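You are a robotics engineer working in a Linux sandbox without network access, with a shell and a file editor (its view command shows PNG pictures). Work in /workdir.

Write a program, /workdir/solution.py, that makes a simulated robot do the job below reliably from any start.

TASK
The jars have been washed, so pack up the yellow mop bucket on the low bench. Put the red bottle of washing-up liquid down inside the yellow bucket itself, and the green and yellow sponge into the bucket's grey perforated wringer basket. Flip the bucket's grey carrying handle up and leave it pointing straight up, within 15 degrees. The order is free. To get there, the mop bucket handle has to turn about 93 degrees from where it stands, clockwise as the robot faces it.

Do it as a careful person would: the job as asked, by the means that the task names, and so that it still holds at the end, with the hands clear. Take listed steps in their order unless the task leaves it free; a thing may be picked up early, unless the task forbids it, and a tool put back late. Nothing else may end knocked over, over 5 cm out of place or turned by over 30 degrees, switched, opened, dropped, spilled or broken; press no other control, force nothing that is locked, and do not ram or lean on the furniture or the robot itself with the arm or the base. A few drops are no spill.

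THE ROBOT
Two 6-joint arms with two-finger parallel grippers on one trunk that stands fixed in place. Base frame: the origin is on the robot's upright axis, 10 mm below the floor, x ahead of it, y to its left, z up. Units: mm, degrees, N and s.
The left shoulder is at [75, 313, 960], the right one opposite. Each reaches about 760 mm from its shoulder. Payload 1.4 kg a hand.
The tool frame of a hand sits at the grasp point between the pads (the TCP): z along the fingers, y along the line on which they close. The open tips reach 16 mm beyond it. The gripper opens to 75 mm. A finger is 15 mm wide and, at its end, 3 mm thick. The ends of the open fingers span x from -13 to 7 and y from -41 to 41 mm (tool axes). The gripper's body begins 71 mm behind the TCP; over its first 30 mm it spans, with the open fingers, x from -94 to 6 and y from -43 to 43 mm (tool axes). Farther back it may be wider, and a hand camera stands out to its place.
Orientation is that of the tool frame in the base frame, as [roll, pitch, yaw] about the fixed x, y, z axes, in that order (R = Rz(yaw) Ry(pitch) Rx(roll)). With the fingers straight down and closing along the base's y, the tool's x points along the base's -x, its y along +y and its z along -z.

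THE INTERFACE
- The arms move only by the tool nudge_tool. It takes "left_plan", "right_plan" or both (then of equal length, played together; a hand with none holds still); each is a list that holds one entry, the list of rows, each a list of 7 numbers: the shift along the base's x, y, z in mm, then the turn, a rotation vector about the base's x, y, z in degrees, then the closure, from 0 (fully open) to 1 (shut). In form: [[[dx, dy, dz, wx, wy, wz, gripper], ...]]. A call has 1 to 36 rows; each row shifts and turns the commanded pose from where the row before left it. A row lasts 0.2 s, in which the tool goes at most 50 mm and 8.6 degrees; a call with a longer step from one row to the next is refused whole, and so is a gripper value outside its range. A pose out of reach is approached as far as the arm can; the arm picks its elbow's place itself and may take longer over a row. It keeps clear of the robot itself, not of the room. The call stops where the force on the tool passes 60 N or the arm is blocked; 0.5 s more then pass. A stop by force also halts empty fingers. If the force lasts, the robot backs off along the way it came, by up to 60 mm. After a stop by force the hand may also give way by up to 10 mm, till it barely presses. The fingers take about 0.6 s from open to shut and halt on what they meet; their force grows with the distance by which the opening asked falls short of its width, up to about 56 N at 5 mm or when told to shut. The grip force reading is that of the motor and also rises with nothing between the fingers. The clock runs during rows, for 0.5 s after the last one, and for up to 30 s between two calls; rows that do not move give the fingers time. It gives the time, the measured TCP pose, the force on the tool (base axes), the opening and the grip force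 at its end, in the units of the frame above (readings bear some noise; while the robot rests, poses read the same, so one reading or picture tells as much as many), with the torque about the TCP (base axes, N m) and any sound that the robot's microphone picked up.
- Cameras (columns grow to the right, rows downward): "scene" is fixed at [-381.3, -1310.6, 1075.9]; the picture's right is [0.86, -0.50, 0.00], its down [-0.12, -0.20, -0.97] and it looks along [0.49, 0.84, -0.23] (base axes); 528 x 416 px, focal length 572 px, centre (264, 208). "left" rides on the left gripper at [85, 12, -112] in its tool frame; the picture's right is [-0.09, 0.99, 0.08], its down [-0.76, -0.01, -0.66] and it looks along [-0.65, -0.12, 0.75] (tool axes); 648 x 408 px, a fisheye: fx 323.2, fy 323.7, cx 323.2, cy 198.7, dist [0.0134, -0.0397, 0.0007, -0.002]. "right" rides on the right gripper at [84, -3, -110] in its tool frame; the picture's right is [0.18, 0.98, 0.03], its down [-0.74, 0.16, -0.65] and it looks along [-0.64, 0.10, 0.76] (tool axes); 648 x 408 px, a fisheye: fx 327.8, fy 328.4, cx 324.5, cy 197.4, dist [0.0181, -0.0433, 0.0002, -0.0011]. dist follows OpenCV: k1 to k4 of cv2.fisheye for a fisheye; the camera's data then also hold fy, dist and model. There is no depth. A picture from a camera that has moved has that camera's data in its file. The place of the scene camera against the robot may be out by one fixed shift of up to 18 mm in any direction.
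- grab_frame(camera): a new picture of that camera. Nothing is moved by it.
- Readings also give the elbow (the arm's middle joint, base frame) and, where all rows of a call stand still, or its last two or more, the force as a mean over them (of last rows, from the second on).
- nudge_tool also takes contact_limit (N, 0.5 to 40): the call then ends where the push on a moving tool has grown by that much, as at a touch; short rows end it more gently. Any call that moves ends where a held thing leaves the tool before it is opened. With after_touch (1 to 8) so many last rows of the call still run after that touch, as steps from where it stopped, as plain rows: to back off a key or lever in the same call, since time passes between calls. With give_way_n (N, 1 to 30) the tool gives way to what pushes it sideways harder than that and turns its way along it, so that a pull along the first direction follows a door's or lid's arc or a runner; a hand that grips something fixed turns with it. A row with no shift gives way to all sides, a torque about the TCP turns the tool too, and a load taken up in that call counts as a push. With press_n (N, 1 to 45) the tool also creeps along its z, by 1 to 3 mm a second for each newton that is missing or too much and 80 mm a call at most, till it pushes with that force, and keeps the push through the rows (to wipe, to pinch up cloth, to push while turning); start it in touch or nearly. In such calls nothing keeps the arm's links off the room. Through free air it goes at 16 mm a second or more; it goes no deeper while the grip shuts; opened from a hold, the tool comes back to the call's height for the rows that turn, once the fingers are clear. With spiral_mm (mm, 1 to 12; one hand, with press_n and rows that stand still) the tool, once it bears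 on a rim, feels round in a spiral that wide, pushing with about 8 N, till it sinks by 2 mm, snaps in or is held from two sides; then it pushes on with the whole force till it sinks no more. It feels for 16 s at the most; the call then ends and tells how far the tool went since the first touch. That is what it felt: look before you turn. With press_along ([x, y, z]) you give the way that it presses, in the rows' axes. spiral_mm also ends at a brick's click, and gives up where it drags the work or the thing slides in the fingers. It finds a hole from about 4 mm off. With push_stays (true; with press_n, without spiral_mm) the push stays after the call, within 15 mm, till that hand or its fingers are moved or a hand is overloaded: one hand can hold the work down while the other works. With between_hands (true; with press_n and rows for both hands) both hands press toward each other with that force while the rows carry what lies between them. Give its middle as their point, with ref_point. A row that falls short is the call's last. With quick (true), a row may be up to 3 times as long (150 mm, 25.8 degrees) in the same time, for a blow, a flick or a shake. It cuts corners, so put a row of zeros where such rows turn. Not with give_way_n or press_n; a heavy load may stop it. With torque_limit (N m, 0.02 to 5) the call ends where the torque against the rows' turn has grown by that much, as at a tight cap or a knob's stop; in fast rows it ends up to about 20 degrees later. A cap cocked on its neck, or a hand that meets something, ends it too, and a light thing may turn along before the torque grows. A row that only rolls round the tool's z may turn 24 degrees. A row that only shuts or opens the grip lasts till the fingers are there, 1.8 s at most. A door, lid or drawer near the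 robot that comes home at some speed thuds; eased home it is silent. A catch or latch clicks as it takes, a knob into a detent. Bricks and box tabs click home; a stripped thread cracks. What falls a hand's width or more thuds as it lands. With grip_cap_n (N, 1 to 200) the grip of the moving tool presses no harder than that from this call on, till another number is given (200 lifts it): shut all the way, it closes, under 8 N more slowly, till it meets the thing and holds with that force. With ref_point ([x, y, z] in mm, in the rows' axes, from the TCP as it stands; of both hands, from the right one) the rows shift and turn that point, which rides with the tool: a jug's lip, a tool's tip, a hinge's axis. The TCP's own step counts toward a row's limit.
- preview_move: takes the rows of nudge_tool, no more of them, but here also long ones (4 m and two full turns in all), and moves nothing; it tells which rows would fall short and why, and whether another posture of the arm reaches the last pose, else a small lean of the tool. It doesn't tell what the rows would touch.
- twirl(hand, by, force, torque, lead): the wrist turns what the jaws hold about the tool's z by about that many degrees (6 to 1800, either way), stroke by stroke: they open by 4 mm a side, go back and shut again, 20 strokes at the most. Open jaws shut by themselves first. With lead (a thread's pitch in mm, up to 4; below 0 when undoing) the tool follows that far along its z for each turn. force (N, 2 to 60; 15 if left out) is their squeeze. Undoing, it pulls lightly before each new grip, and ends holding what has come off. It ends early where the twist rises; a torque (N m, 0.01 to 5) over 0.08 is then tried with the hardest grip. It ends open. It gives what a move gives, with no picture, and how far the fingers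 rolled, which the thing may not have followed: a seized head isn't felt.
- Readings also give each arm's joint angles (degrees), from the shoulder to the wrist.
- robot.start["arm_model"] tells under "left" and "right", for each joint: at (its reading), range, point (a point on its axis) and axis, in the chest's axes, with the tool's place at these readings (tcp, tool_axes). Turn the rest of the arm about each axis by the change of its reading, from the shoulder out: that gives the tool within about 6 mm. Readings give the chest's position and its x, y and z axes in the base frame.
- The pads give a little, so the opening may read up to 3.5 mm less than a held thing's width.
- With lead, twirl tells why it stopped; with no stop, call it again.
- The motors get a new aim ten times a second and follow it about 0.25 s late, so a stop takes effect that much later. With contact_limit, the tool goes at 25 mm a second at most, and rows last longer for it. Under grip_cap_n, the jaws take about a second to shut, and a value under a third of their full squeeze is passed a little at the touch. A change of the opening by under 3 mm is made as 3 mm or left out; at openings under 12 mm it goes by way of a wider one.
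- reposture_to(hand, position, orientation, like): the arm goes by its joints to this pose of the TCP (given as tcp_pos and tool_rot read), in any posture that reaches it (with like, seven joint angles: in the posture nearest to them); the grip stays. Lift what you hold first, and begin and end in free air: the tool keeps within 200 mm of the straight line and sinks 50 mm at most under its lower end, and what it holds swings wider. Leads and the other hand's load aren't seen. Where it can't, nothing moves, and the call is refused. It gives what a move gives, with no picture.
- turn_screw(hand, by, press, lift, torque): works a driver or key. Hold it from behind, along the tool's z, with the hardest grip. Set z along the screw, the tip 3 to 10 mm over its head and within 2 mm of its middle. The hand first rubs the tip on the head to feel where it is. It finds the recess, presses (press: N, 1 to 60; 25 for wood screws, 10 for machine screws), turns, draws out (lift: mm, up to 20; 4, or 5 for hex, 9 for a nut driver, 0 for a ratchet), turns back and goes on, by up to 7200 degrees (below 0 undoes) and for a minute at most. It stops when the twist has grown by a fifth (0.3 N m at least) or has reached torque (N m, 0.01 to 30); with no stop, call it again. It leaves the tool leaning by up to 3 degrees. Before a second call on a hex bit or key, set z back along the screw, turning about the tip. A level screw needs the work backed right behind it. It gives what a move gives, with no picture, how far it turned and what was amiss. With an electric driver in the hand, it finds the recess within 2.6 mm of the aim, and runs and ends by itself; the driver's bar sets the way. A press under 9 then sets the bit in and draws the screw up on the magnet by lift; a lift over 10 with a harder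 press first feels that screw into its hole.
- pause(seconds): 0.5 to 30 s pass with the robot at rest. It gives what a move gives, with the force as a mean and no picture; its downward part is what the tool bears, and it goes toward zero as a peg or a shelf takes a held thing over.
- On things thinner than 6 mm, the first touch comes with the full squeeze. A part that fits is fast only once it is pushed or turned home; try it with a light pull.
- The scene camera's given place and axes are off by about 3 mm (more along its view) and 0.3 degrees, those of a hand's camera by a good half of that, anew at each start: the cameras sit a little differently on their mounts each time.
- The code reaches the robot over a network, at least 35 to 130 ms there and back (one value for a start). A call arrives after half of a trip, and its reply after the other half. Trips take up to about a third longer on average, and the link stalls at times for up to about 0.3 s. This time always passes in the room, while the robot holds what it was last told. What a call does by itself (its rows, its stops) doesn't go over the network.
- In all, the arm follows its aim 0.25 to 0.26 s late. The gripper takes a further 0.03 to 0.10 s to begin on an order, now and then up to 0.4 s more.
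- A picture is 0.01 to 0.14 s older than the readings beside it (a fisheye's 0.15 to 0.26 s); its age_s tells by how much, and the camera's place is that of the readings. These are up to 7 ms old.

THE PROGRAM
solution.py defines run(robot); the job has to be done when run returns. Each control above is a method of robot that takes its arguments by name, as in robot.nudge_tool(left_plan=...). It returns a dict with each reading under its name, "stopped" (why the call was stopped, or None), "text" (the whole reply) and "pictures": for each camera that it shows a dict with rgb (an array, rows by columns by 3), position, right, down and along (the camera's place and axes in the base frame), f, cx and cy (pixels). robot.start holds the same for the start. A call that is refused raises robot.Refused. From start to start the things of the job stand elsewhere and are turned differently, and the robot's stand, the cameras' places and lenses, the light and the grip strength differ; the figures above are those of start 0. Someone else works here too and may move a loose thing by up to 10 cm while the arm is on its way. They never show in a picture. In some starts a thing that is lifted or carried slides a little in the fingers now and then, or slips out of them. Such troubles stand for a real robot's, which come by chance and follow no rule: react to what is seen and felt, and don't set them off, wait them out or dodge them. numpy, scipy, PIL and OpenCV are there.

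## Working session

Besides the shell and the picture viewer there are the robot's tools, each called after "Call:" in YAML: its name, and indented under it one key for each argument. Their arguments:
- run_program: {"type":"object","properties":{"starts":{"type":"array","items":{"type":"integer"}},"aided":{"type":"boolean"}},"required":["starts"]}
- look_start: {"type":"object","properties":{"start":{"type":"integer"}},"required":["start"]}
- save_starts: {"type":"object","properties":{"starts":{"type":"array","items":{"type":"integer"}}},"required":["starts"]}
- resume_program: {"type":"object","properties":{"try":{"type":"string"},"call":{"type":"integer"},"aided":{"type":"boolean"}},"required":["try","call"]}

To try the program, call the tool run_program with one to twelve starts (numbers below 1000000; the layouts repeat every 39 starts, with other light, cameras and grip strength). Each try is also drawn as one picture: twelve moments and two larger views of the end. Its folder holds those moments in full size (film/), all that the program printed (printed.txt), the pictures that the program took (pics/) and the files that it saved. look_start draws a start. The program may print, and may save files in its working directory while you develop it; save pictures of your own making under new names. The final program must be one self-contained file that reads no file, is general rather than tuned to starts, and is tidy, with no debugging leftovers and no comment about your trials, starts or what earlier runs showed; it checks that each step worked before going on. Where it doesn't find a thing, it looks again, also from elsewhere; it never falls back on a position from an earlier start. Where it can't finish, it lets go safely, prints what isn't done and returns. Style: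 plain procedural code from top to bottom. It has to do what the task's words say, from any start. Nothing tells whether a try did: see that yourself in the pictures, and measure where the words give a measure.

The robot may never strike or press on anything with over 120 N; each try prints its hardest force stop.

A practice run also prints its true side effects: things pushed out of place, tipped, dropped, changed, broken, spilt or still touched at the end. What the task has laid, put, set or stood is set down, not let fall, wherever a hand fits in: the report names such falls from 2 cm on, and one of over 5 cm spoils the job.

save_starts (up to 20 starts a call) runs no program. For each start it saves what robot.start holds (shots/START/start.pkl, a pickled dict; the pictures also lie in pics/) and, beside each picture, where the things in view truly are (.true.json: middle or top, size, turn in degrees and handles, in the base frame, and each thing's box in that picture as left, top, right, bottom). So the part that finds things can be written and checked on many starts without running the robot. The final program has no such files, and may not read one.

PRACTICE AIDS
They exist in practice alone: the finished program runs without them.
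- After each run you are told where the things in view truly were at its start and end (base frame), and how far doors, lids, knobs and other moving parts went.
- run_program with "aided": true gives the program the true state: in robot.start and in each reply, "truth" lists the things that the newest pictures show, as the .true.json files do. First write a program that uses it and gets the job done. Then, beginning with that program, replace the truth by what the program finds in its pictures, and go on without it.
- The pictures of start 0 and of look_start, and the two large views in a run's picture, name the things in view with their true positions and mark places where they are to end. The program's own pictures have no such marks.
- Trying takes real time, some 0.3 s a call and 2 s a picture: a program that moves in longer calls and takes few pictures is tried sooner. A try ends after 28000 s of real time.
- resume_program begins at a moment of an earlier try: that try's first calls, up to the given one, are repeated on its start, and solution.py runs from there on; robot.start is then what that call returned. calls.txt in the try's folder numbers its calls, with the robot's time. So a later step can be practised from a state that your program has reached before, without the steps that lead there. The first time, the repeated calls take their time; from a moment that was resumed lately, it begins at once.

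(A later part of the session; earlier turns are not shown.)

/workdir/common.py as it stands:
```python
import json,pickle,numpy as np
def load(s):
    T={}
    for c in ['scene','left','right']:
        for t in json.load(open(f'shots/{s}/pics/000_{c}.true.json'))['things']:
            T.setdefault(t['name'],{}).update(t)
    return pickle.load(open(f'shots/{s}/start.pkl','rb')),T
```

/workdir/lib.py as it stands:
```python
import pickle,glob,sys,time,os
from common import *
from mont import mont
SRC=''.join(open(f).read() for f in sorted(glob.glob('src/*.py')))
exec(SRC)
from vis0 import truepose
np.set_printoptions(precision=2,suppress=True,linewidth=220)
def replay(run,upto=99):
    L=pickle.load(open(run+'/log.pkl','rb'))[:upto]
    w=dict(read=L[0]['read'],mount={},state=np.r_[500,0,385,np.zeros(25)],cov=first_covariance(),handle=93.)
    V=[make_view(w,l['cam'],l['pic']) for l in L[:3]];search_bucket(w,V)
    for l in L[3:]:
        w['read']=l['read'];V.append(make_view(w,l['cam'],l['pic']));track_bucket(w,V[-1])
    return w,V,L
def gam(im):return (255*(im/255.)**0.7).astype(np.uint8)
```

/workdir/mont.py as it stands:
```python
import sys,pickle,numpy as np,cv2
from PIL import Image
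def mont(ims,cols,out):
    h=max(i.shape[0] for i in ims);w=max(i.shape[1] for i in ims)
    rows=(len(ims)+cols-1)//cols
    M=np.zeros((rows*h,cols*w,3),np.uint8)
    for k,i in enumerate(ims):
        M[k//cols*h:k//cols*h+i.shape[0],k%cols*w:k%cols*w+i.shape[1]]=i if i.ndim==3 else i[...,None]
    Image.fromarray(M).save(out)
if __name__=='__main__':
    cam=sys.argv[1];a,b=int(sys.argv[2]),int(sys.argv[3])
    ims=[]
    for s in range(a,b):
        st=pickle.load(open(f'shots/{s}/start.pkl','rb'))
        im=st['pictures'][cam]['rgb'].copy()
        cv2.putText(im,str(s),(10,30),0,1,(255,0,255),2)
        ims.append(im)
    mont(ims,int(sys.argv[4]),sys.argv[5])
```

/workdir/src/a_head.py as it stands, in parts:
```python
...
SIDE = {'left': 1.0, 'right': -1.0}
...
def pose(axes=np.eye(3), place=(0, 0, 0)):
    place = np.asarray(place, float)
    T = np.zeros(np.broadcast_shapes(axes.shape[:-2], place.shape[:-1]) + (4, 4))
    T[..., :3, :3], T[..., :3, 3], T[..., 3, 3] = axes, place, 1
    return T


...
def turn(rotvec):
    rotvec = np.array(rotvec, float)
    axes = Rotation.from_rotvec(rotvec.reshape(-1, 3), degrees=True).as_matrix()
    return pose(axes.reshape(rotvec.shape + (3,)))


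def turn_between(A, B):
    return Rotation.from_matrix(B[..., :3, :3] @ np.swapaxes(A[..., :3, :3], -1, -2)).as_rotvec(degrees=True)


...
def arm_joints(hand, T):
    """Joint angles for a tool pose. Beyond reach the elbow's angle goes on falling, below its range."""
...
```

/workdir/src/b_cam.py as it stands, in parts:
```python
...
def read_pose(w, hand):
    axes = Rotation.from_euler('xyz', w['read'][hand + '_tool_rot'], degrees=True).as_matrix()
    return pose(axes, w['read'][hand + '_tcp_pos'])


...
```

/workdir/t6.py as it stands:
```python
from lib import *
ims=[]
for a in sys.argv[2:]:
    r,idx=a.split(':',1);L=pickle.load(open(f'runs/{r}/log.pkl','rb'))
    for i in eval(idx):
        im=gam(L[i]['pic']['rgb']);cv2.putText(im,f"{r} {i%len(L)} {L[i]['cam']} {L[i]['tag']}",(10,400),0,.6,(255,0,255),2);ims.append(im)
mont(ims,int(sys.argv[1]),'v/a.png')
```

```bash
cd /workdir && cat > t20.py <<'E'
from lib import *
run=sys.argv[1];a,b=int(sys.argv[2]),int(sys.argv[3])
C=pickle.load(open(f'runs/{run}/calls.pkl','rb'));L=pickle.load(open(f'runs/{run}/log.pkl','rb'))
w={'read':dict(L[0]['read'])}
aim={h:read_pose(w,h) for h in SIDE}
std=('t:','left_','right_','chest','left joints allow','right joints allow')
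for i,(n,kw,r) in enumerate(C[:b]):
    w['read'].update(r)
    if n!='nudge_tool': continue
    h='left' if 'left_plan' in kw else 'right'
    for row in kw[h+'_plan'][0]:
        A=aim[h];aim[h]=pose((turn(row[3:6])@A)[:3,:3],A[:3,3]+row[:3])
    if r['stopped']: aim[h]=read_pose(w,h)
    extra=[l for l in r['text'].splitlines() if not l.startswith(std)]
    if i>=a and (extra or len(sys.argv)>4): print(i,h[0],len(kw[h+'_plan'][0]),*[f"{g[0]} {(read_pose(w,g)-aim[g])[:3,3].round()} {np.linalg.norm(turn_between(aim[g],read_pose(w,g))):.0f}" for g in SIDE],arm_joints(h,aim[h]).round(),r[h+'_width'],r[h+'_grasp_force'],' / '.join(extra)[:400])
E
python t20.py 012_start0 0 400; echo; python t20.py 012_start0 218 262 1;  echo; python t20.py 012_start22 0 700
```

```text
116 r 1 l [ 0. -0. -1.] 0 r [0. 0. 0.] 0 [  9. 109.  65. -28.  81. -13.] 37.5 9.8 stopped in row 1 (right hand): the held thing left the tool; the commanded pose is now the measured one
225 l 6 l [0. 0. 0.] 0 r [ 5.  0. -1.] 1 [-19. 111.  18.  -3.  95.  97.] 0.0 43.2 the left wrist leant on something, up to 24 N / stops so far: 1 / stopped in row 6 (left hand): the arm was blocked (hand on something outside); the commanded pose is now the measured one
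226 l 13 l [ -3.   4. -14.] 1 r [ 5.  0. -1.] 1 [-19.  84.  52.  -9.  95.  97.] 0.0 43.0 stops so far: 1
227 l 17 l [0. 0. 0.] 0 r [ 5.  0. -1.] 1 [-18. 110.  19.  -8.  92.  99.] 0.0 43.8 the left wrist leant on something, up to 24 N / stops so far: 2 / stopped in row 17 (left hand): the arm was blocked (hand on something outside); the commanded pose is now the measured one
228 l 10 l [ -7.   3. -19.] 3 r [ 5.  0. -1.] 1 [-18.  89.  47. -15.  92.  99.] 0.0 43.5 stops so far: 2
229 l 18 l [ 31. -10.  71.] 5 r [ 5.  0. -1.] 1 [-17. 118.  17.  -0.  93.  99.] 0.0 43.6 left hand out of reach, approached as far as the arm can: row 15 (row 15: the arm is stretched; short by 12.0 mm and 1.0 degrees) / stops so far: 2
232 l 6 l [ 22. -37.  66.] 5 r [ 5.  0. -1.] 1 [-11. 118.  17.  -6. 100.  82.] 0.0 42.7 stops so far: 2
235 l 36 l [ 439. -281. -454.] 121 r [ 5.  0. -1.] 1 [ 35. -11.  95.  70.  90.  -0.] 0.0 43.1 left hand out of reach, approached as far as the arm can: row 6 (row 6: the arm is stretched; short by 9.0 mm and 1.0 degrees) / stops so far: 2
236 l 1 l [ 436. -275. -458.] 120 r [ 5.  0. -1.] 1 [ 35. -11.  95.  70.  90.  -0.] 0.0 43.2 stops so far: 2
237 r 20 l [ 437. -269. -459.] 119 r [ 6. -2.  2.] 1 [ 8. 66. 29. 79. 88.  3.] 37.5 9.0 stops so far: 2
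240 r 20 l [ 437. -269. -458.] 119 r [ 7. -0. -3.] 1 [-35. -11.  95.  70.  90.  -0.] 37.5 8.8 stops so far: 2
241 l 19 l [ 323.   70. -293.] 81 r [ 7. -0. -3.] 1 [-27.  46.  60.  82.  92.  -1.] 0.0 43.5 left hand out of reach, approached as far as the arm can: row 2 (row 2: the arm is stretched; short by 9.0 mm and 2.0 degrees) / stops so far: 2
245 l 11 l [ 222. -147. -273.] 103 r [ 7. -0. -3.] 1 [ 5. 57. 43. 82. 91.  0.] 0.0 43.1 left hand out of reach, approached as far as the arm can: row 2 (row 2: the arm is stretched; short by 15.0 mm and 2.0 degrees) / stops so far: 2
249 l 15 l [ 228. -128. -274.] 102 r [ 7. -0. -3.] 1 [ 35. -11.  95.  70.  90.   0.] 0.0 43.2 stops so far: 2
250 r 26 l [ 228. -128. -274.] 102 r [ 5. -3. -1.] 0 [14. 75. 29. 50. 89. -2.] 37.5 8.9 stops so far: 2
253 r 26 l [ 228. -128. -274.] 102 r [ 8. -1. -1.] 1 [-35. -11.  95.  70.  90.   0.] 37.5 9.3 stops so far: 2
254 l 20 l [ 189.  -38. -133.] 96 r [ 8. -1. -1.] 1 [ 1. 74. 26. 68. 91.  4.] 0.0 43.0 left hand out of reach, approached as far as the arm can: row 13 (row 13: the arm is stretched; short by 21.0 mm and 2.0 degrees) / stops so far: 2
257 l 20 l [ 180.  -46. -159.] 95 r [ 8. -1. -1.] 1 [ 35. -11.  95.  70.  90.  -0.] 0.0 42.8 stops so far: 2
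258 r 14 l [ 180.  -46. -159.] 95 r [ 5. -2.  4.] 1 [-3. 53. 46. 82. 88.  1.] 37.5 8.5 stops so far: 2
261 r 15 l [ 180.  -46. -159.] 95 r [ 5.  1. -1.] 1 [-35. -11.  95.  70.  90.  -0.] 37.5 9.2 stops so far: 2
262 l 23 l [ 183.  -45. -147.] 95 r [ 5.  1. -1.] 1 [-20.  68.  26.  72.  87.  24.] 0.0 42.7 stops so far: 2
264 l 1 l [ 183.  -45. -147.] 95 r [ 5.  1. -1.] 1 [-20.  68.  26.  72.  87.  24.] 0.0 42.7 stops so far: 2
265 l 17 l [  96. -220.   63.] 94 r [ 5.  1. -1.] 1 [ 13.  92.  44.   6. 143.  33.] 0.0 43.1 left hand out of reach, approached as far as the arm can: row 2 (row 2: the arm is stretched; short by 6.0 mm and 1.0 degrees) / stops so far: 2
267 l 5 l [  95. -211.   99.] 94 r [ 5.  1. -1.] 1 [ 12. 100.  37.   4. 142.  31.] 0.0 43.2 left hand out of reach, approached as far as the arm can: row 1 (row 1: the arm is stretched; short by 4.0 mm and 0.0 degrees) / stops so far: 2
268 l 5 l [  90. -210.   83.] 94 r [ 5.  1. -1.] 1 [ 15.  97.  39.   4. 144.  29.] 0.0 43.0 stops so far: 2
269 l 10 l [  89. -207.   83.] 94 r [ 5.  1. -1.] 1 [ 15. 102.  39.   6. 144.  29.] 0.0 43.1 stops so far: 2
270 l 6 l [  96. -215.  102.] 94 r [ 5.  1. -1.] 1 [ 15. 102.  34.   6. 144.  29.] 0.0 43.1 stops so far: 2
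271 l 36 l [ 121. -154.    1.] 89 r [ 5.  1. -1.] 1 [  5.  70.  73.  -3. 137.  31.] 0.0 43.5 left hand out of reach, approached as far as the arm can: row 15 (row 15: the arm is stretched; short by 7.0 mm and 0.0 degrees) / stops so far: 2
272 l 12 l [ 115. -152.  -17.] 88 r [ 5.  1. -1.] 1 [  4.  66.  78.  -4. 137.  32.] 0.0 42.6 stops so far: 2
273 l 13 l [ 116. -155.  -16.] 88 r [ 5.  1. -1.] 1 [ 11.  63.  81.  -1. 141.  37.] 0.0 43.5 stops so far: 2
274 l 15 l [ 205.  -41. -195.] 85 r [ 5.  1. -1.] 1 [-20.  56.  26.  80.  85.  27.] 0.0 42.6 left hand out of reach, approached as far as the arm can: row 5 (row 5: the arm is stretched; short by 11.0 mm and 3.0 degrees) / stops so far: 2
277 l 6 l [186. -34. -92.] 91 r [ 5.  1. -1.] 1 [-19.  68.  26.  72.  87.  23.] 0.0 43.6 left hand out of reach, approached as far as the arm can: row 1 (row 1: the arm is stretched; short by 5.0 mm and 0.0 degrees) / stops so far: 2
279 l 1 l [186. -34. -91.] 91 r [ 5.  1. -1.] 1 [-19.  68.  26.  72.  87.  23.] 0.0 43.4 stops so far: 2
280 l 17 l [  48. -205.   97.] 80 r [ 5.  1. -1.] 1 [ 14. 104.  28. -18. 154.  29.] 0.0 42.6 left hand out of reach, approached as far as the arm can: row 2 (row 2: the arm is stretched; short by 12.0 mm and 2.0 degrees) / stops so far: 2
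282 l 10 l [  77. -187.  166.] 84 r [ 5.  1. -1.] 1 [ 13. 117.  17. -14. 152.  28.] 0.0 43.0 left hand out of reach, approached as far as the arm can: row 3 (row 3: the arm is stretched; short by 10.0 mm and 0.0 degrees) / stops so far: 2
283 l 4 l [  73. -189.  153.] 84 r [ 5.  1. -1.] 1 [ 15. 118.  17. -17. 155.  26.] 0.0 42.6 stops so far: 2
284 l 2 l [  70. -189.  148.] 84 r [ 5.  1. -1.] 1 [ 15. 118.  16. -17. 155.  26.] 0.0 43.5 stops so far: 2
285 l 2 l [  70. -189.  148.] 84 r [ 5.  1. -1.] 1 [ 15. 118.  16. -17. 155.  26.] 0.0 43.2 stops so far: 2
286 l 36 l [ 107. -122.   75.] 76 r [ 5.  1. -1.] 1 [  6.  77.  77. -39. 147.  33.] 0.0 43.0 left hand out of reach, approached as far as the arm can: row 14 (row 14: the arm is stretched; short by 5.0 mm and 0.0 degrees) / stops so far: 2
287 l 12 l [ 103. -120.   55.] 75 r [ 5.  1. -1.] 1 [  4.  72.  85. -42. 147.  35.] 0.0 43.0 stops so far: 2
288 l 14 l [ 104. -125.   58.] 76 r [ 5.  1. -1.] 1 [ 10.  67.  85. -34. 151.  36.] 0.0 43.4 stops so far: 2
289 l 16 l [ 219.  -20. -117.] 86 r [ 5.  1. -1.] 1 [-20.  56.  26.  81.  86.  26.] 0.0 43.0 left hand out of reach, approached as far as the arm can: row 3 (row 3: the arm is stretched; short by 9.0 mm and 2.0 degrees) / stops so far: 2
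292 l 6 l [197.  -7. -21.] 90 r [ 5.  1. -1.] 1 [-20.  68.  26.  72.  86.  22.] 0.0 42.9 left hand out of reach, approached as far as the arm can: row 1 (row 1: the arm is stretched; short by 5.0 mm and 0.0 degrees) / stops so far: 2
294 l 1 l [196.  -7. -21.] 90 r [ 5.  1. -1.] 1 [-20.  68.  26.  72.  86.  22.] 0.0 43.7 stops so far: 2
295 l 30 l [  81. -174.  159.] 164 r [ 5.  1. -1.] 1 [ 15. 106.  33. -17. 133. -89.] 0.0 43.5 left hand out of reach, approached as far as the arm can: row 6 (row 6: the arm is stretched; short by 7.0 mm and 2.0 degrees) / stops so far: 2
297 l 8 l [  94. -160.  205.] 162 r [ 5.  1. -1.] 1 [ 14. 118.  17. -10. 131. -90.] 0.0 42.8 left hand out of reach, approached as far as the arm can: row 2 (row 2: the arm is stretched; short by 5.0 mm and 0.0 degrees) / stops so far: 2
298 l 5 l [  91. -161.  190.] 162 r [ 5.  1. -1.] 1 [ 16. 118.  16. -13. 134. -92.] 0.0 42.8 stops so far: 2
299 l 2 l [  91. -161.  191.] 162 r [ 5.  1. -1.] 1 [ 16. 118.  16. -13. 134. -92.] 0.0 43.1 stops so far: 2
300 l 2 l [  91. -161.  191.] 162 r [ 5.  1. -1.] 1 [ 16. 118.  16. -13. 134. -92.] 0.0 43.4 stops so far: 2
301 l 36 l [123. -98. 102.] 165 r [ 5.  1. -1.] 1 [  8.  78.  78. -37. 127. -93.] 0.0 42.9 left hand out of reach, approached as far as the arm can: row 13 (row 13: the arm is stretched; short by 6.0 mm and 0.0 degrees) / stops so far: 2
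302 l 13 l [118. -96.  81.] 165 r [ 5.  1. -1.] 1 [  6.  73.  88. -42. 127. -93.] 0.0 43.1 stops so far: 2
303 l 14 l [ 119. -102.   83.] 165 r [ 5.  1. -1.] 1 [ 11.  68.  88. -35. 131. -90.] 0.0 43.2 stops so far: 2
304 l 29 l [236.  -5. -81.] 84 r [ 5.  1. -1.] 1 [-20.  56.  26.  81.  85.  28.] 0.0 43.0 left hand out of reach, approached as far as the arm can: row 6 (row 6: the arm is stretched; short by 6.0 mm and 2.0 degrees) / stops so far: 2
307 l 6 l [214.   7.  18.] 92 r [ 5.  1. -1.] 1 [-19.  67.  26.  72.  87.  21.] 0.0 43.5 left hand out of reach, approached as far as the arm can: row 2 (row 2: the arm is stretched; short by 20.0 mm and 2.0 degrees) / stops so far: 2
309 l 1 l [214.   7.  19.] 92 r [ 5.  1. -1.] 1 [-19.  67.  26.  72.  87.  21.] 0.0 42.5 stops so far: 2
310 l 17 l [  89. -169.  234.] 85 r [ 5.  1. -1.] 1 [ 14. 103.  35. -17. 151.  34.] 0.0 42.9 left hand out of reach, approached as far as the arm can: row 2 (row 2: the arm is stretched; short by 11.0 mm and 1.0 degrees) / stops so far: 2
312 l 10 l [  88. -168.  217.] 84 r [ 5.  1. -1.] 1 [ 13. 118.  17. -10. 149.  33.] 0.0 43.2 stops so far: 2
313 l 5 l [  88. -170.  217.] 84 r [ 5.  1. -1.] 1 [ 15. 118.  16. -12. 152.  31.] 0.0 42.5 stops so far: 2
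314 l 2 l [  88. -170.  217.] 84 r [ 5.  1. -1.] 1 [ 15. 118.  16. -12. 152.  31.] 0.0 43.1 stops so far: 2
315 l 2 l [  88. -170.  217.] 84 r [ 5.  1. -1.] 1 [ 15. 118.  16. -12. 152.  31.] 0.0 42.8 stops so far: 2
316 l 36 l [ 122. -124.  137.] 82 r [ 5.  1. -1.] 1 [  7.  77.  76. -33. 145.  33.] 0.0 43.2 left hand out of reach, approached as far as the arm can: row 17 (row 17: the arm is stretched; short by 7.0 mm and 1.0 degrees) / stops so far: 2
317 l 14 l [ 119. -123.  117.] 82 r [ 5.  1. -1.] 1 [  5.  71.  86. -35. 144.  34.] 0.0 42.6 stops so far: 2
318 l 14 l [ 118. -127.  117.] 82 r [ 5.  1. -1.] 1 [ 10.  65.  87. -28. 149.  36.] 0.0 43.5 stops so far: 2
319 l 15 l [222. -15. -69.] 82 r [ 5.  1. -1.] 1 [-20.  56.  26.  81.  85.  27.] 0.0 43.1 left hand out of reach, approached as far as the arm can: row 3 (row 3: the arm is stretched; short by 8.0 mm and 2.0 degrees) / stops so far: 2
322 l 6 l [199.  -8.  31.] 88 r [ 5.  1. -1.] 1 [-19.  68.  26.  72.  87.  23.] 0.0 42.5 left hand out of reach, approached as far as the arm can: row 1 (row 1: the arm is stretched; short by 5.0 mm and 0.0 degrees) / stops so far: 2
324 l 1 l [199.  -8.  31.] 88 r [ 5.  1. -1.] 1 [-19.  68.  26.  72.  87.  23.] 0.0 43.3 stops so far: 2
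325 l 17 l [  69. -182.  232.] 81 r [ 5.  1. -1.] 1 [ 14. 102.  31. -14. 153.  37.] 0.0 42.9 left hand out of reach, approached as far as the arm can: row 2 (row 2: the arm is stretched; short by 7.0 mm and 1.0 degrees) / stops so far: 2
327 l 10 l [  65. -178.  208.] 80 r [ 5.  1. -1.] 1 [ 13. 117.  17.  -8. 151.  35.] 0.0 43.0 stops so far: 2
328 l 4 l [  65. -182.  211.] 81 r [ 5.  1. -1.] 1 [ 16. 118.  16. -11. 154.  33.] 0.0 43.1 stops so far: 2
329 l 2 l [  65. -182.  211.] 81 r [ 5.  1. -1.] 1 [ 16. 118.  16. -11. 154.  33.] 0.0 42.8 stops so far: 2
330 l 2 l [  65. -182.  211.] 81 r [ 5.  1. -1.] 1 [ 16. 118.  16. -11. 154.  33.] 0.0 43.0 stops so far: 2
331 l 36 l [ 101. -136.  132.] 76 r [ 5.  1. -1.] 1 [  7.  77.  74. -31. 147.  37.] 0.0 42.9 left hand out of reach, approached as far as the arm can: row 19 (row 19: the arm is stretched; short by 8.0 mm and 1.0 degrees) / stops so far: 2
332 l 14 l [ 100. -136.  120.] 76 r [ 5.  1. -1.] 1 [  5.  71.  85. -34. 147.  40.] 0.0 42.8 stops so far: 2
333 l 14 l [ 100. -140.  122.] 77 r [ 5.  1. -1.] 1 [ 11.  66.  85. -26. 151.  42.] 0.0 42.8 stops so far: 2
334 l 16 l [207. -29. -65.] 82 r [ 5.  1. -1.] 1 [-20.  55.  26.  81.  85.  25.] 0.0 43.6 left hand out of reach, approached as far as the arm can: row 3 (row 3: the arm is stretched; short by 7.0 mm and 2.0 degrees) / stops so far: 2
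337 l 20 l [211. -33. -71.] 81 r [ 5.  1. -1.] 1 [ 35. -11.  95.  70.  90.  -0.] 0.0 43.0 stops so far: 2
338 r 2 l [211. -33. -71.] 81 r [ 5.  1. -1.] 1 [-35. -11.  95.  70.  90.  -0.] 37.5 9.2 stops so far: 2

219 r 28 l [ 3.  2. -1.] 0 r [12.  1. 22.] 2 [  7. 118.  17. -10.  88. -98.] 37.5 8.9 
221 r 3 l [ 3.  2. -1.] 0 r [14.  1. 25.] 2 [  9. 118.  17. -10.  86. -99.] 37.5 9.1 
223 r 36 l [ 3.  2. -1.] 0 r [ 5.  0. -1.] 1 [-35. -11.  95.  70.  90.   0.] 37.5 8.6 
224 l 36 l [ 28. -22.  49.] 7 r [ 4.  0. -1.] 1 [-17. 112.  22.   5.  96.  92.] 0.0 43.4 
225 l 6 l [0. 0. 0.] 0 r [ 5.  0. -1.] 1 [-19. 111.  18.  -3.  95.  97.] 0.0 43.2 the left wrist leant on something, up to 24 N / stops so far: 1 / stopped in row 6 (left hand): the arm was blocked (hand on something outside); the commanded pose is now the measured one
226 l 13 l [ -3.   4. -14.] 1 r [ 5.  0. -1.] 1 [-19.  84.  52.  -9.  95.  97.] 0.0 43.0 stops so far: 1
227 l 17 l [0. 0. 0.] 0 r [ 5.  0. -1.] 1 [-18. 110.  19.  -8.  92.  99.] 0.0 43.8 the left wrist leant on something, up to 24 N / stops so far: 2 / stopped in row 17 (left hand): the arm was blocked (hand on something outside); the commanded pose is now the measured one
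228 l 10 l [ -7.   3. -19.] 3 r [ 5.  0. -1.] 1 [-18.  89.  47. -15.  92.  99.] 0.0 43.5 stops so far: 2
229 l 18 l [ 31. -10.  71.] 5 r [ 5.  0. -1.] 1 [-17. 118.  17.  -0.  93.  99.] 0.0 43.6 left hand out of reach, approached as far as the arm can: row 15 (row 15: the arm is stretched; short by 12.0 mm and 1.0 degrees) / stops so far: 2
232 l 6 l [ 22. -37.  66.] 5 r [ 5.  0. -1.] 1 [-11. 118.  17.  -6. 100.  82.] 0.0 42.7 stops so far: 2
235 l 36 l [ 439. -281. -454.] 121 r [ 5.  0. -1.] 1 [ 35. -11.  95.  70.  90.  -0.] 0.0 43.1 left hand out of reach, approached as far as the arm can: row 6 (row 6: the arm is stretched; short by 9.0 mm and 1.0 degrees) / stops so far: 2
236 l 1 l [ 436. -275. -458.] 120 r [ 5.  0. -1.] 1 [ 35. -11.  95.  70.  90.  -0.] 0.0 43.2 stops so far: 2
237 r 20 l [ 437. -269. -459.] 119 r [ 6. -2.  2.] 1 [ 8. 66. 29. 79. 88.  3.] 37.5 9.0 stops so far: 2
240 r 20 l [ 437. -269. -458.] 119 r [ 7. -0. -3.] 1 [-35. -11.  95.  70.  90.  -0.] 37.5 8.8 stops so far: 2
241 l 19 l [ 323.   70. -293.] 81 r [ 7. -0. -3.] 1 [-27.  46.  60.  82.  92.  -1.] 0.0 43.5 left hand out of reach, approached as far as the arm can: row 2 (row 2: the arm is stretched; short by 9.0 mm and 2.0 degrees) / stops so far: 2
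245 l 11 l [ 222. -147. -273.] 103 r [ 7. -0. -3.] 1 [ 5. 57. 43. 82. 91.  0.] 0.0 43.1 left hand out of reach, approached as far as the arm can: row 2 (row 2: the arm is stretched; short by 15.0 mm and 2.0 degrees) / stops so far: 2
249 l 15 l [ 228. -128. -274.] 102 r [ 7. -0. -3.] 1 [ 35. -11.  95.  70.  90.   0.] 0.0 43.2 stops so far: 2
250 r 26 l [ 228. -128. -274.] 102 r [ 5. -3. -1.] 0 [14. 75. 29. 50. 89. -2.] 37.5 8.9 stops so far: 2
253 r 26 l [ 228. -128. -274.] 102 r [ 8. -1. -1.] 1 [-35. -11.  95.  70.  90.   0.] 37.5 9.3 stops so far: 2
254 l 20 l [ 189.  -38. -133.] 96 r [ 8. -1. -1.] 1 [ 1. 74. 26. 68. 91.  4.] 0.0 43.0 left hand out of reach, approached as far as the arm can: row 13 (row 13: the arm is stretched; short by 21.0 mm and 2.0 degrees) / stops so far: 2
< truncated lines 99-226 >
... stops so far: 1
517 l 14 l [12. -2.  9.] 6 r [ 163. -181.  -93.] 75 [-27.  44.  61.  82.  90.   3.] 0.0 42.6 stops so far: 1
519 l 14 l [16. -6. 22.] 8 r [ 163. -181.  -93.] 75 [ 7. 65. 73. 59. 90.  3.] 0.0 43.6 stops so far: 1
521 l 18 l [16. -4. 18.] 7 r [ 163. -181.  -93.] 75 [ 35. -11.  95.  70.  90.  -0.] 0.0 43.4 stops so far: 1
522 r 20 l [15. -3. 18.] 7 r [ 160. -186.  -79.] 74 [15. 64. 31. 78. 88. -2.] 16.0 0.1 stops so far: 1
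525 r 21 l [15. -3. 18.] 7 r [ 162. -181.  -96.] 75 [-35. -11.  95.  70.  90.   0.] 16.0 0.2 stops so far: 1
526 l 18 l [12. -2. 21.] 7 r [ 162. -181.  -96.] 75 [11. 64. 75. 58. 89.  3.] 0.0 42.9 stops so far: 1
528 l 10 l [12. -1. 21.] 8 r [ 162. -181.  -96.] 75 [ 5. 71. 26. 72. 88.  7.] 0.0 43.0 stops so far: 1
531 l 10 l [ 9. -5. 12.] 6 r [ 162. -181.  -96.] 75 [11. 62. 76. 57. 90.  3.] 0.0 43.3 stops so far: 1
533 l 17 l [14. -4. 18.] 7 r [ 162. -181.  -96.] 75 [ 35. -11.  95.  70.  90.  -0.] 0.0 43.4 stops so far: 1
534 r 27 l [14. -4. 18.] 7 r [ 177. -311.   15.] 77 [19. 74. 31. 50. 88. -5.] 14.8 0.1 stops so far: 1
537 r 27 l [14. -4. 18.] 7 r [ 162. -181.  -95.] 75 [-35. -11.  95.  70.  90.   0.] 16.0 0.1 stops so far: 1
538 l 18 l [14. -3. 20.] 7 r [ 162. -181.  -95.] 75 [10. 64. 75. 58. 89.  3.] 0.0 43.1 stops so far: 1
540 l 11 l [12. -7. 10.] 6 r [ 162. -181.  -95.] 75 [29. 42. 65. 82. 89.  5.] 0.0 43.4 stops so far: 1
542 l 11 l [16. -1. 21.] 7 r [ 162. -181.  -95.] 75 [ 8. 65. 74. 59. 88.  3.] 0.0 43.1 stops so far: 1
544 l 2 l [15. -2. 20.] 8 r [ 162. -181.  -95.] 75 [ 8. 65. 73. 59. 89.  3.] 0.0 43.5 stops so far: 1
546 l 10 l [11. -8. 12.] 6 r [ 162. -181.  -95.] 75 [10. 52. 47. 82. 89.  5.] 0.0 42.9 stops so far: 1
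548 l 10 l [14. -1. 22.] 8 r [ 162. -181.  -95.] 75 [ 8. 66. 72. 60. 89.  3.] 0.0 43.6 stops so far: 1
550 l 14 l [13. -5. 13.] 6 r [ 162. -181.  -95.] 75 [-27.  44.  61.  82.  89.   3.] 0.0 42.9 stops so far: 1
552 l 14 l [15. -5. 19.] 7 r [ 162. -181.  -95.] 75 [ 7. 65. 73. 59. 90.  4.] 0.0 43.2 stops so far: 1
554 l 18 l [16. -3. 17.] 7 r [ 162. -181.  -95.] 75 [ 35. -11.  95.  70.  90.  -0.] 0.0 43.9 stops so far: 1
555 r 21 l [16. -3. 17.] 7 r [ 158. -192.  -80.] 74 [15. 64. 31. 78. 87. -0.] 16.0 0.1 stops so far: 1
558 r 21 l [16. -3. 17.] 7 r [ 163. -180.  -93.] 75 [-35. -11.  95.  70.  90.   0.] 16.0 0.0 stops so far: 1
559 l 18 l [15. -4. 20.] 8 r [ 163. -180.  -93.] 75 [11. 64. 75. 58. 89.  3.] 0.0 43.2 stops so far: 1
561 l 10 l [13. -2. 19.] 7 r [ 163. -180.  -93.] 75 [ 5. 71. 26. 72. 88.  8.] 0.0 43.5 stops so far: 1
564 l 10 l [11. -5. 14.] 7 r [ 163. -180.  -93.] 75 [11. 62. 76. 57. 90.  3.] 0.0 43.0 stops so far: 1
566 l 17 l [15. -3. 17.] 7 r [ 163. -180.  -93.] 75 [ 35. -11.  95.  70.  90.  -0.] 0.0 42.9 stops so far: 1
567 r 27 l [15. -3. 17.] 7 r [ 177. -311.   17.] 77 [19. 74. 31. 50. 88. -4.] 14.8 0.0 stops so far: 1
570 r 27 l [15. -3. 17.] 7 r [ 160. -181.  -96.] 75 [-35. -11.  95.  70.  90.   0.] 16.0 0.1 stops so far: 1
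571 l 18 l [14. -5. 21.] 7 r [ 160. -181.  -96.] 75 [10. 63. 75. 58. 89.  3.] 0.0 43.0 stops so far: 1
573 l 11 l [14. -5. 11.] 6 r [ 160. -181.  -96.] 75 [29. 41. 65. 82. 89.  4.] 0.0 42.7 stops so far: 1
575 l 11 l [17. -3. 19.] 8 r [ 160. -181.  -96.] 75 [ 7. 65. 74. 59. 88.  3.] 0.0 42.8 stops so far: 1
577 l 2 l [16. -3. 18.] 7 r [ 160. -181.  -96.] 75 [ 7. 65. 74. 59. 89.  3.] 0.0 43.1 stops so far: 1
579 l 10 l [12. -6. 12.] 6 r [ 160. -181.  -96.] 75 [11. 52. 47. 82. 89.  5.] 0.0 42.8 stops so far: 1
581 l 10 l [15. -4. 22.] 8 r [ 160. -181.  -96.] 75 [ 8. 65. 72. 60. 89.  3.] 0.0 43.5 stops so far: 1
583 l 14 l [11. -4.  9.] 6 r [ 160. -181.  -96.] 75 [-27.  44.  61.  82.  89.   4.] 0.0 42.5 stops so far: 1
585 l 14 l [17. -3. 21.] 8 r [ 160. -181.  -96.] 75 [ 7. 65. 73. 59. 90.  3.] 0.0 42.9 stops so far: 1
587 l 18 l [15. -4. 17.] 7 r [ 160. -181.  -96.] 75 [ 35. -11.  95.  70.  90.  -0.] 0.0 42.6 stops so far: 1
588 r 20 l [15. -3. 17.] 7 r [ 162. -186.  -78.] 75 [15. 64. 31. 78. 88. -3.] 16.0 0.1 stops so far: 1
591 r 21 l [15. -3. 17.] 7 r [ 162. -178.  -95.] 75 [-35. -11.  95.  70.  90.   0.] 16.0 0.0 stops so far: 1
592 l 18 l [15. -3. 22.] 8 r [ 162. -178.  -95.] 75 [10. 63. 76. 58. 89.  3.] 0.0 42.8 stops so far: 1
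594 l 10 l [13. -4. 20.] 7 r [ 162. -178.  -95.] 75 [ 5. 71. 26. 72. 88.  7.] 0.0 43.3 stops so far: 1
597 l 10 l [12. -5. 12.] 6 r [ 162. -178.  -95.] 75 [11. 62. 76. 57. 89.  3.] 0.0 42.9 stops so far: 1
599 l 17 l [17. -4. 16.] 7 r [ 162. -178.  -95.] 75 [ 35. -11.  95.  70.  90.  -0.] 0.0 43.2 stops so far: 1
600 r 26 l [17. -4. 16.] 7 r [ 176. -308.   12.] 76 [19. 74. 31. 50. 88. -5.] 14.8 0.0 stops so far: 1
603 r 27 l [17. -4. 16.] 7 r [ 163. -182.  -93.] 75 [-35. -11.  95.  70.  90.   0.] 16.0 0.0 stops so far: 1
604 l 18 l [14. -3. 21.] 8 r [ 163. -182.  -93.] 75 [10. 63. 76. 58. 89.  3.] 0.0 43.5 stops so far: 1
606 l 11 l [11. -6.  9.] 6 r [ 163. -182.  -93.] 75 [29. 41. 65. 82. 89.  4.] 0.0 43.0 stops so far: 1
608 l 11 l [16. -3. 23.] 8 r [ 163. -182.  -93.] 75 [ 8. 65. 73. 59. 88.  3.] 0.0 43.6 stops so far: 1
610 l 17 l [11. -1. 21.] 7 r [ 163. -182.  -93.] 75 [-17.  79.  26.  49.  82.  42.] 0.0 43.3 stops so far: 1
612 l 3 l [13. -2. 20.] 7 r [ 163. -182.  -93.] 75 [-17.  78.  26.  49.  82.  47.] 0.0 43.1 stops so far: 1
614 l 2 l [12. -3. 16.] 7 r [ 163. -182.  -93.] 75 [-17.  78.  26.  49.  82.  44.] 0.0 43.4 stops so far: 1
616 l 26 l [14. -2. 17.] 7 r [ 163. -182.  -93.] 75 [ 35. -11.  95.  70.  90.  -0.] 0.0 42.9 stops so far: 1
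617 r 30 l [14. -2. 17.] 7 r [ 191. -260.  -14.] 71 [ 38.  69.  31.  52.  94. -38.] 14.1 0.0 stops so far: 1
619 r 1 l [14. -2. 17.] 7 r [ 191. -255.  -11.] 73 [ 38.  69.  31.  52.  94. -38.] 0.0 42.3 stops so far: 1
620 r 15 l [15. -2. 16.] 7 r [0. 0. 0.] 0 [   5.   68.   74.  -31.   57. -111.] 0.0 0.1 stops so far: 2, the hardest at 81 N / stopped in row 4 (right hand): the force on the tool passed its limit at 81 N (the readings are from after the stop); the commanded pose is now the measured one
621 r 17 l [15. -2. 16.] 7 r [ 52. -32. -10.] 10 [ 38.  67.  31.  53.  94. -37.] 0.0 0.1 right hand out of reach, approached as far as the arm can: row 14 (row 14: the arm is stretched; short by 21.0 mm and 4.0 degrees) / stops so far: 2, the hardest at 81 N
623 r 1 l [15. -2. 16.] 7 r [ 52. -32. -11.] 10 [ 38.  67.  31.  53.  94. -37.] 0.0 0.1 stops so far: 2, the hardest at 81 N
624 r 14 l [15. -2. 16.] 7 r [ 74.  46. 121.] 11 [ 22.  87.  67. -43.  74. -11.] 0.0 0.0 stops so far: 2, the hardest at 81 N
626 r 6 l [15. -2. 16.] 7 r [ 86.  31. 153.] 11 [ 23.  97.  53. -39.  76. -10.] 0.0 0.0 right hand out of reach, approached as far as the arm can: row 5 (row 5: joint 2 at its end (1 is at the shoulder); short by 7.0 mm and 0.0 degrees) / stops so far: 2, the hardest at 81 N
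627 r 4 l [15. -2. 16.] 7 r [ 80.  27. 134.] 10 [ 23.  95.  56. -42.  73.  -8.] 0.0 0.1 stops so far: 2, the hardest at 81 N
628 r 3 l [15. -2. 16.] 7 r [ 83.  32. 144.] 10 [ 22.  96.  56. -42.  73.  -8.] 0.0 0.1 stops so far: 2, the hardest at 81 N
629 r 3 l [15. -2. 16.] 7 r [ 88.  36. 156.] 11 [ 22.  97.  56. -42.  73.  -8.] 0.0 0.1 stops so far: 2, the hardest at 81 N
630 r 36 l [15. -2. 16.] 7 r [ 80. -27.  44.] 9 [ 29.  81.  59. -30.  81. -11.] 0.0 0.1 right hand out of reach, approached as far as the arm can: row 10 (row 10: the arm is stretched; short by 4.0 mm and 0.0 degrees) / stops so far: 2, the hardest at 81 N
631 r 34 l [15. -2. 16.] 7 r [  85. -121.  -18.] 12 [ 37.  94.  17.  -2.  86. -13.] 0.0 0.0 right hand out of reach, approached as far as the arm can: row 11 (row 11: joint 2 at its end (1 is at the shoulder); short by 7.0 mm and 0.0 degrees) / stops so far: 2, the hardest at 81 N
632 r 15 l [15. -2. 16.] 7 r [ 79. -65. -64.] 12 [ 34.  72.  53. -15.  83. -12.] 0.0 0.2 right hand out of reach, approached as far as the arm can: row 4 (row 4: the arm is stretched; short by 8.0 mm and 1.0 degrees) / stops so far: 2, the hardest at 81 N
633 r 11 l [15. -2. 16.] 7 r [  42. -111. -209.] 4 [ 39.  58.  31.  57.  94. -40.] 0.0 0.1 stops so far: 2, the hardest at 81 N
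637 r 6 l [15. -2. 16.] 7 r [  47. -104. -187.] 4 [ 40.  69.  31.  48.  94. -43.] 0.0 0.0 stops so far: 2, the hardest at 81 N
640 r 1 l [15. -2. 16.] 7 r [  47. -104. -187.] 4 [ 40.  69.  31.  48.  94. -43.] 0.0 0.1 stops so far: 2, the hardest at 81 N
641 r 15 l [15. -2. 16.] 7 r [43.  5.  0.] 40 [ 24.  88.  74. -58.  78. -15.] 0.0 0.0 right hand out of reach, approached as far as the arm can: row 6 (row 6: the arm is stretched; short by 27.0 mm and 5.0 degrees) / stops so far: 2, the hardest at 81 N
644 r 6 l [15. -2. 16.] 7 r [33. -5. 32.] 40 [ 25.  98.  60. -54.  79. -15.] 0.0 0.1 right hand out of reach, approached as far as the arm can: row 2 (row 2: the arm is stretched; short by 5.0 mm and 0.0 degrees) / stops so far: 2, the hardest at 81 N
645 r 5 l [15. -2. 16.] 7 r [22. -1. 19.] 42 [ 23.  96.  62. -56.  77. -13.] 0.0 0.1 stops so far: 2, the hardest at 81 N
646 r 7 l [15. -2. 16.] 7 r [40. 11. 56.] 40 [ 23.  99.  62. -56.  77. -13.] 0.0 0.1 stops so far: 2, the hardest at 81 N
647 r 4 l [15. -2. 16.] 7 r [50. 14. 70.] 39 [ 23. 101.  62. -56.  77. -13.] 0.0 0.0 stops so far: 2, the hardest at 81 N
648 r 36 l [15. -2. 16.] 7 r [ 28. -46. -43.] 39 [ 29.  86.  66. -49.  83. -14.] 0.0 0.1 right hand out of reach, approached as far as the arm can: row 16 (row 16: the arm is stretched; short by 5.0 mm and 0.0 degrees) / stops so far: 2, the hardest at 81 N
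649 r 36 l [15. -2. 16.] 7 r [  20. -174. -107.] 42 [ 39.  95.  26. -19.  89. -14.] 0.0 0.1 right hand out of reach, approached as far as the arm can: row 17 (row 17: the arm is stretched; short by 4.0 mm and 0.0 degrees) / stops so far: 2, the hardest at 81 N
650 r 4 l [15. -2. 16.] 7 r [  19. -174. -108.] 42 [ 39.  96.  23. -17.  89. -14.] 0.0 0.0 stops so far: 2, the hardest at 81 N
651 r 15 l [15. -2. 16.] 7 r [ -10. -158. -146.] 44 [ 35.  69.  66. -34.  86. -14.] 0.0 0.0 stops so far: 2, the hardest at 81 N
652 r 12 l [15. -2. 16.] 7 r [   1. -179. -139.] 45 [ 40.  58.  31.  57.  94. -40.] 0.0 0.2 stops so far: 2, the hardest at 81 N
655 r 6 l [15. -2. 16.] 7 r [   6. -177. -125.] 43 [ 40.  69.  31.  48.  95. -45.] 0.0 0.0 stops so far: 2, the hardest at 81 N
657 r 1 l [15. -2. 16.] 7 r [   6. -177. -125.] 43 [ 40.  69.  31.  48.  95. -45.] 0.0 0.1 stops so far: 2, the hardest at 81 N
658 r 15 l [15. -2. 16.] 7 r [ -45. -103.   26.] 101 [ 26.  81.  80. -54.  85.  -7.] 0.0 0.1 right hand out of reach, approached as far as the arm can: row 4 (row 4: the arm can't take that pose from this posture; short by 24.0 mm and 4.0 degrees) / stops so far: 2, the hardest at 81 N
660 r 6 l [15. -2. 16.] 7 r [ -50. -116.   63.] 101 [ 27.  91.  69. -52.  86.  -7.] 0.0 0.1 right hand out of reach, approached as far as the arm can: row 2 (row 2: the arm can't take that pose from this posture; short by 6.0 mm and 0.0 degrees) / stops so far: 2, the hardest at 81 N
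661 r 5 l [15. -2. 16.] 7 r [ -55. -119.   52.] 101 [ 24.  88.  71. -55.  84.  -4.] 0.0 0.0 stops so far: 2, the hardest at 81 N
662 r 9 l [15. -2. 16.] 7 r [ -49. -114.   66.] 100 [ 24.  93.  71. -55.  84.  -4.] 0.0 0.1 stops so far: 2, the hardest at 81 N
663 r 2 l [15. -2. 16.] 7 r [ -51. -116.   63.] 101 [ 24.  93.  71. -55.  84.  -4.] 0.0 0.1 stops so far: 2, the hardest at 81 N
664 r 36 l [15. -2. 16.] 7 r [ -61. -175.  -32.] 100 [ 31.  80.  69. -44.  89.  -5.] 0.0 0.1 right hand out of reach, approached as far as the arm can: row 15 (row 15: the arm can't take that pose from this posture; short by 4.0 mm and 0.0 degrees) / stops so far: 2, the hardest at 81 N
665 r 35 l [15. -2. 16.] 7 r [ -67. -279.  -69.] 99 [ 39.  93.  27. -14.  90.  -5.] 0.0 0.0 right hand out of reach, approached as far as the arm can: row 6 (row 6: the arm can't take that pose from this posture; short by 8.0 mm and 0.0 degrees) / stops so far: 2, the hardest at 81 N
666 r 15 l [15. -2. 16.] 7 r [ -68. -277.  -68.] 99 [ 36.  68.  67. -30.  88.  -5.] 0.0 0.0 stops so far: 2, the hardest at 81 N
667 r 13 l [15. -2. 16.] 7 r [ -65. -279.  -66.] 98 [ 40.  58.  31.  57.  95. -42.] 0.0 0.1 stops so far: 2, the hardest at 81 N
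670 r 6 l [15. -2. 16.] 7 r [ -63. -278.  -56.] 98 [ 40.  69.  31.  48.  95. -41.] 0.0 0.1 stops so far: 2, the hardest at 81 N
672 r 1 l [15. -2. 16.] 7 r [ -63. -278.  -56.] 98 [ 40.  69.  31.  48.  95. -41.] 0.0 0.1 stops so far: 2, the hardest at 81 N
673 r 16 l [15. -2. 16.] 7 r [ -64. -217.   45.] 145 [ 27.  83.  80. -62.  92.  -3.] 0.0 0.0 right hand out of reach, approached as far as the arm can: row 7 (row 7: the arm can't take that pose from this posture; short by 27.0 mm and 7.0 degrees) / stops so far: 2, the hardest at 81 N
675 r 6 l [15. -2. 16.] 7 r [ -68. -230.   84.] 145 [ 28.  93.  67. -59.  94.  -3.] 0.0 0.1 right hand out of reach, approached as far as the arm can: row 2 (row 2: the arm can't take that pose from this posture; short by 6.0 mm and 0.0 degrees) / stops so far: 2, the hardest at 81 N
676 r 7 l [15. -2. 16.] 7 r [ -72. -236.   71.] 145 [ 31.  91.  70. -62.  91.  -1.] 0.0 0.1 stops so far: 2, the hardest at 81 N
677 r 10 l [15. -2. 16.] 7 r [ -68. -229.   83.] 144 [ 30.  96.  70. -62.  91.  -1.] 0.0 0.0 stops so far: 2, the hardest at 81 N
678 r 2 l [15. -2. 16.] 7 r [ -67. -229.   83.] 144 [ 30.  96.  70. -62.  91.  -1.] 0.0 0.1 stops so far: 2, the hardest at 81 N
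679 r 36 l [15. -2. 16.] 7 r [ -84. -285.  -24.] 145 [ 34.  82.  67. -49.  96.  -2.] 0.0 0.1 right hand out of reach, approached as far as the arm can: row 15 (row 15: the arm can't take that pose from this posture; short by 5.0 mm and 0.0 degrees) / stops so far: 2, the hardest at 81 N
680 r 31 l [15. -2. 16.] 7 r [ -91. -363.  -36.] 144 [ 40.  95.  27. -21.  96.  -1.] 0.0 0.0 right hand out of reach, approached as far as the arm can: row 8 (row 8: the arm can't take that pose from this posture; short by 7.0 mm and 0.0 degrees) / stops so far: 2, the hardest at 81 N
681 r 15 l [15. -2. 16.] 7 r [ -89. -361.  -39.] 144 [ 37.  70.  67. -37.  95.  -2.] 0.0 0.1 stops so far: 2, the hardest at 81 N
682 r 14 l [15. -2. 16.] 7 r [ -41. -321.  -88.] 125 [ 40.  58.  31.  57.  93. -40.] 0.0 0.1 right hand out of reach, approached as far as the arm can: row 9 (row 9: joint 5, 6 at its end (1 is at the shoulder); short by 6.0 mm and 2.0 degrees) / stops so far: 2, the hardest at 81 N
685 l 2 l [15. -2. 16.] 7 r [ -40. -321.  -88.] 125 [ 35. -11.  95.  70.  90.  -0.] 0.0 43.3 stops so far: 2, the hardest at 81 N
686 r 28 l [15. -2. 16.] 7 r [ 232.  -90. -118.] 161 [-35. -11.  95.  70.  90.   0.] 0.0 0.1 right hand out of reach, approached as far as the arm can: row 13 (row 13: joint 4 at its end (1 is at the shoulder); short by 10.0 mm and 3.0 degrees) / stops so far: 2, the hardest at 81 N
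```

```bash
cd /workdir && export OMP_NUM_THREADS=1 OPENBLAS_NUM_THREADS=1; cat > solution.py <<'E'
import numpy as np
def run(robot):
    def show(tag,r):
        std=('t:','left_','right_','chest','left joints allow','right joints allow')
        print(tag,r.get('t'),r.get('left_tcp_pos'),r.get('left_tool_rot'),r.get('left_width'),r.get('stopped'),[l for l in r['text'].splitlines() if not l.startswith(std)],list(r.get('pictures',{})))
    r=robot.preview_move(left_plan=[[[0,0,0,0,0,0,0]]]);print(r)
    r=robot.nudge_tool(left_plan=[[[40,0,0,0,0,0,0.5]]*20]);show('far',r)
    print({k:v for k,v in r.items() if not k.startswith(('left','right','chest','text','pictures'))})
    r=robot.preview_move(left_plan=[[[0,0,0,0,0,0,0.5]]]);print(r['text'])
    r=robot.nudge_tool(left_plan=[[[0,0,0,0,0,0,0.5]]*2]);show('still',r)
    r=robot.nudge_tool(left_plan=[[[-20,0,0,0,0,0,0.5]]*2]);show('back',r)
    for i in range(3):
        try:
            r=robot.reposture_to(hand='left',position=r['left_tcp_pos'],orientation=r['left_tool_rot'],like=r['left_joint angles']);show('rep',r)
        except robot.Refused as e: print('refused',e)
    r=robot.nudge_tool(left_plan=[[[40,0,0,0,0,0,0.5]]*20]);show('far',r)
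    try:
        r=robot.reposture_to(hand='left',position=r['left_tcp_pos'],orientation=r['left_tool_rot'],like=r['left_joint angles']);show('rep',r)
    except robot.Refused as e: print('refused',e)
    r=robot.nudge_tool(left_plan=[[[-20,0,0,0,0,0,0.5]]*5]);show('back',r)
E
python t6.py 3 '012_start0:[7,11,12,18,28,29,44]' '012_start10:[5,6]'; grep -vE "VIA" runs/012_start10/full.txt | cut -c1-200 | sed -n '1,9p;48,56p'; python - <<'E'
import json,glob
for f in sorted(glob.glob('/workdir/shots/0/pics/*scene*.true.json')): 
    for t in json.load(open(f)): print(str(t)[:260])
E
```

```text
[3 c3 t8] l lookout lag [-0.8 -1.1 -0.6] w 74.9 0.0 | [ 7.1  3.  -2.9] yaw 81 tilt 0 m 0.84 true (71.0, 0) B [ 6.2 -0.6 -5.9] [551.0, 154.0] 93.0
[4 c6 t15] r lookout lag [-0.9 -0.2  0.4] w 74.9 0.0 | [11.7 -1.2 -2.9] yaw -83 tilt 0 m 0.96 true (None, None) B [ 6.5  0.1 -5.9] [551.0, 154.0] 93.0
jar [ 568.  -482.   378.1] [557.0, -482.0, 801.0]
[5 c9 t25] l found lag [-1.4  0.1  0.3] w 74.9 0.1 | [ 9.3  2.6 -3.1] yaw 74 tilt 0 m 0.88 true (71.0, 0) B [ 6.5 -0.5 -6.1] [551.0, 154.0] 93.0
  plan bottle left 0.0 0.0 [ -47.6   38.5 -114.8  -16.4   20.6    0.     0.1] None
[6 c12 t33] l close lag [-1.3 -0.3 -0.8] w 74.9 0.0 | [-11.5  14.2   8.4] yaw 80 tilt 0 m 0.96 true (71.0, 0) B [ 6.8 -0.9 -6.4] [551.0, 154.0] 93.0
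Trying again: the bottle is no longer where it was
[7 c14 t38] l found lag [-2.8  0.2 -3.9] w 74.9 0.0 | [ 6.6  1.4 -4.2] yaw -107 tilt 0 m 0.89 true (71.0, 0) B [ 6.5 -1.4 -7.2] [551.0, 154.0] 93.0
  plan bottle left 0.0 0.0 [ -47.5   38.7 -115.2  -16.3   20.6    0.     0.1] None
[25 c59 t163] r found lag [ 0.5 -0.5 -1.8] w 74.9 0.1 | [17.8 -1.1 -4.3] yaw 97 tilt 0 m 0.96 true (None, None) B [ 6.6 -1.4 -7.3] [551.0, 154.0] 93.0
  plan sponge right 230.1762605902951 4.316733887237308 [  0.1  28.    7.   12.   10.   20.1 -14.5 -23.9  18.8   7.6  49.5 -21.8   0.1  -0.1] (np.float64(18.79183471809327), np.float64(9.0049660431123
[25 c59 t163] r push [ 619.7 -212.6  404.7] [-64.2 -10.    0. ] cost 48 lag [ 0.5 -0.5 -1.8] w 74.9 0.1 B [ 6.6 -1.4 -7.3] [551.0, 154.0] 93.0
Trying again: there is no room for a push
[26 c61 t170] r found lag [-3.2 -0.5 -5.8] w 74.9 0.0 | [24.8 -2.3 -4.3] yaw -82 tilt 0 m 0.94 true (None, None) B [ 6.6 -1.4 -7.3] [551.0, 154.0] 93.0
  plan sponge right 302.2824484366753 4.63768479517888 [ -0.5  28.    7.   12.   10.   21.2 -16.6 -22.5  19.6  -0.1  50.3 -17.1  -0.1   0.2] (np.float64(19.5942119879472), np.float64(9.022589178255565
[26 c61 t170] r push [ 627.2 -214.   404.7] [-64.3  -9.7   0. ] cost 54 lag [-3.2 -0.5 -5.8] w 74.9 0.0 B [ 6.6 -1.4 -7.3] [551.0, 154.0] 93.0
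Trying again: there is no room for a push
[27 c63 t178] r found lag [-2.4 -2.4 -6. ] w 74.9 0.1 | [13.6  0.7 -4.3] yaw 97 tilt 0 m 0.97 true (None, None) B [ 6.6 -1.4 -7.3] [551.0, 154.0] 93.0
time_s
things
```

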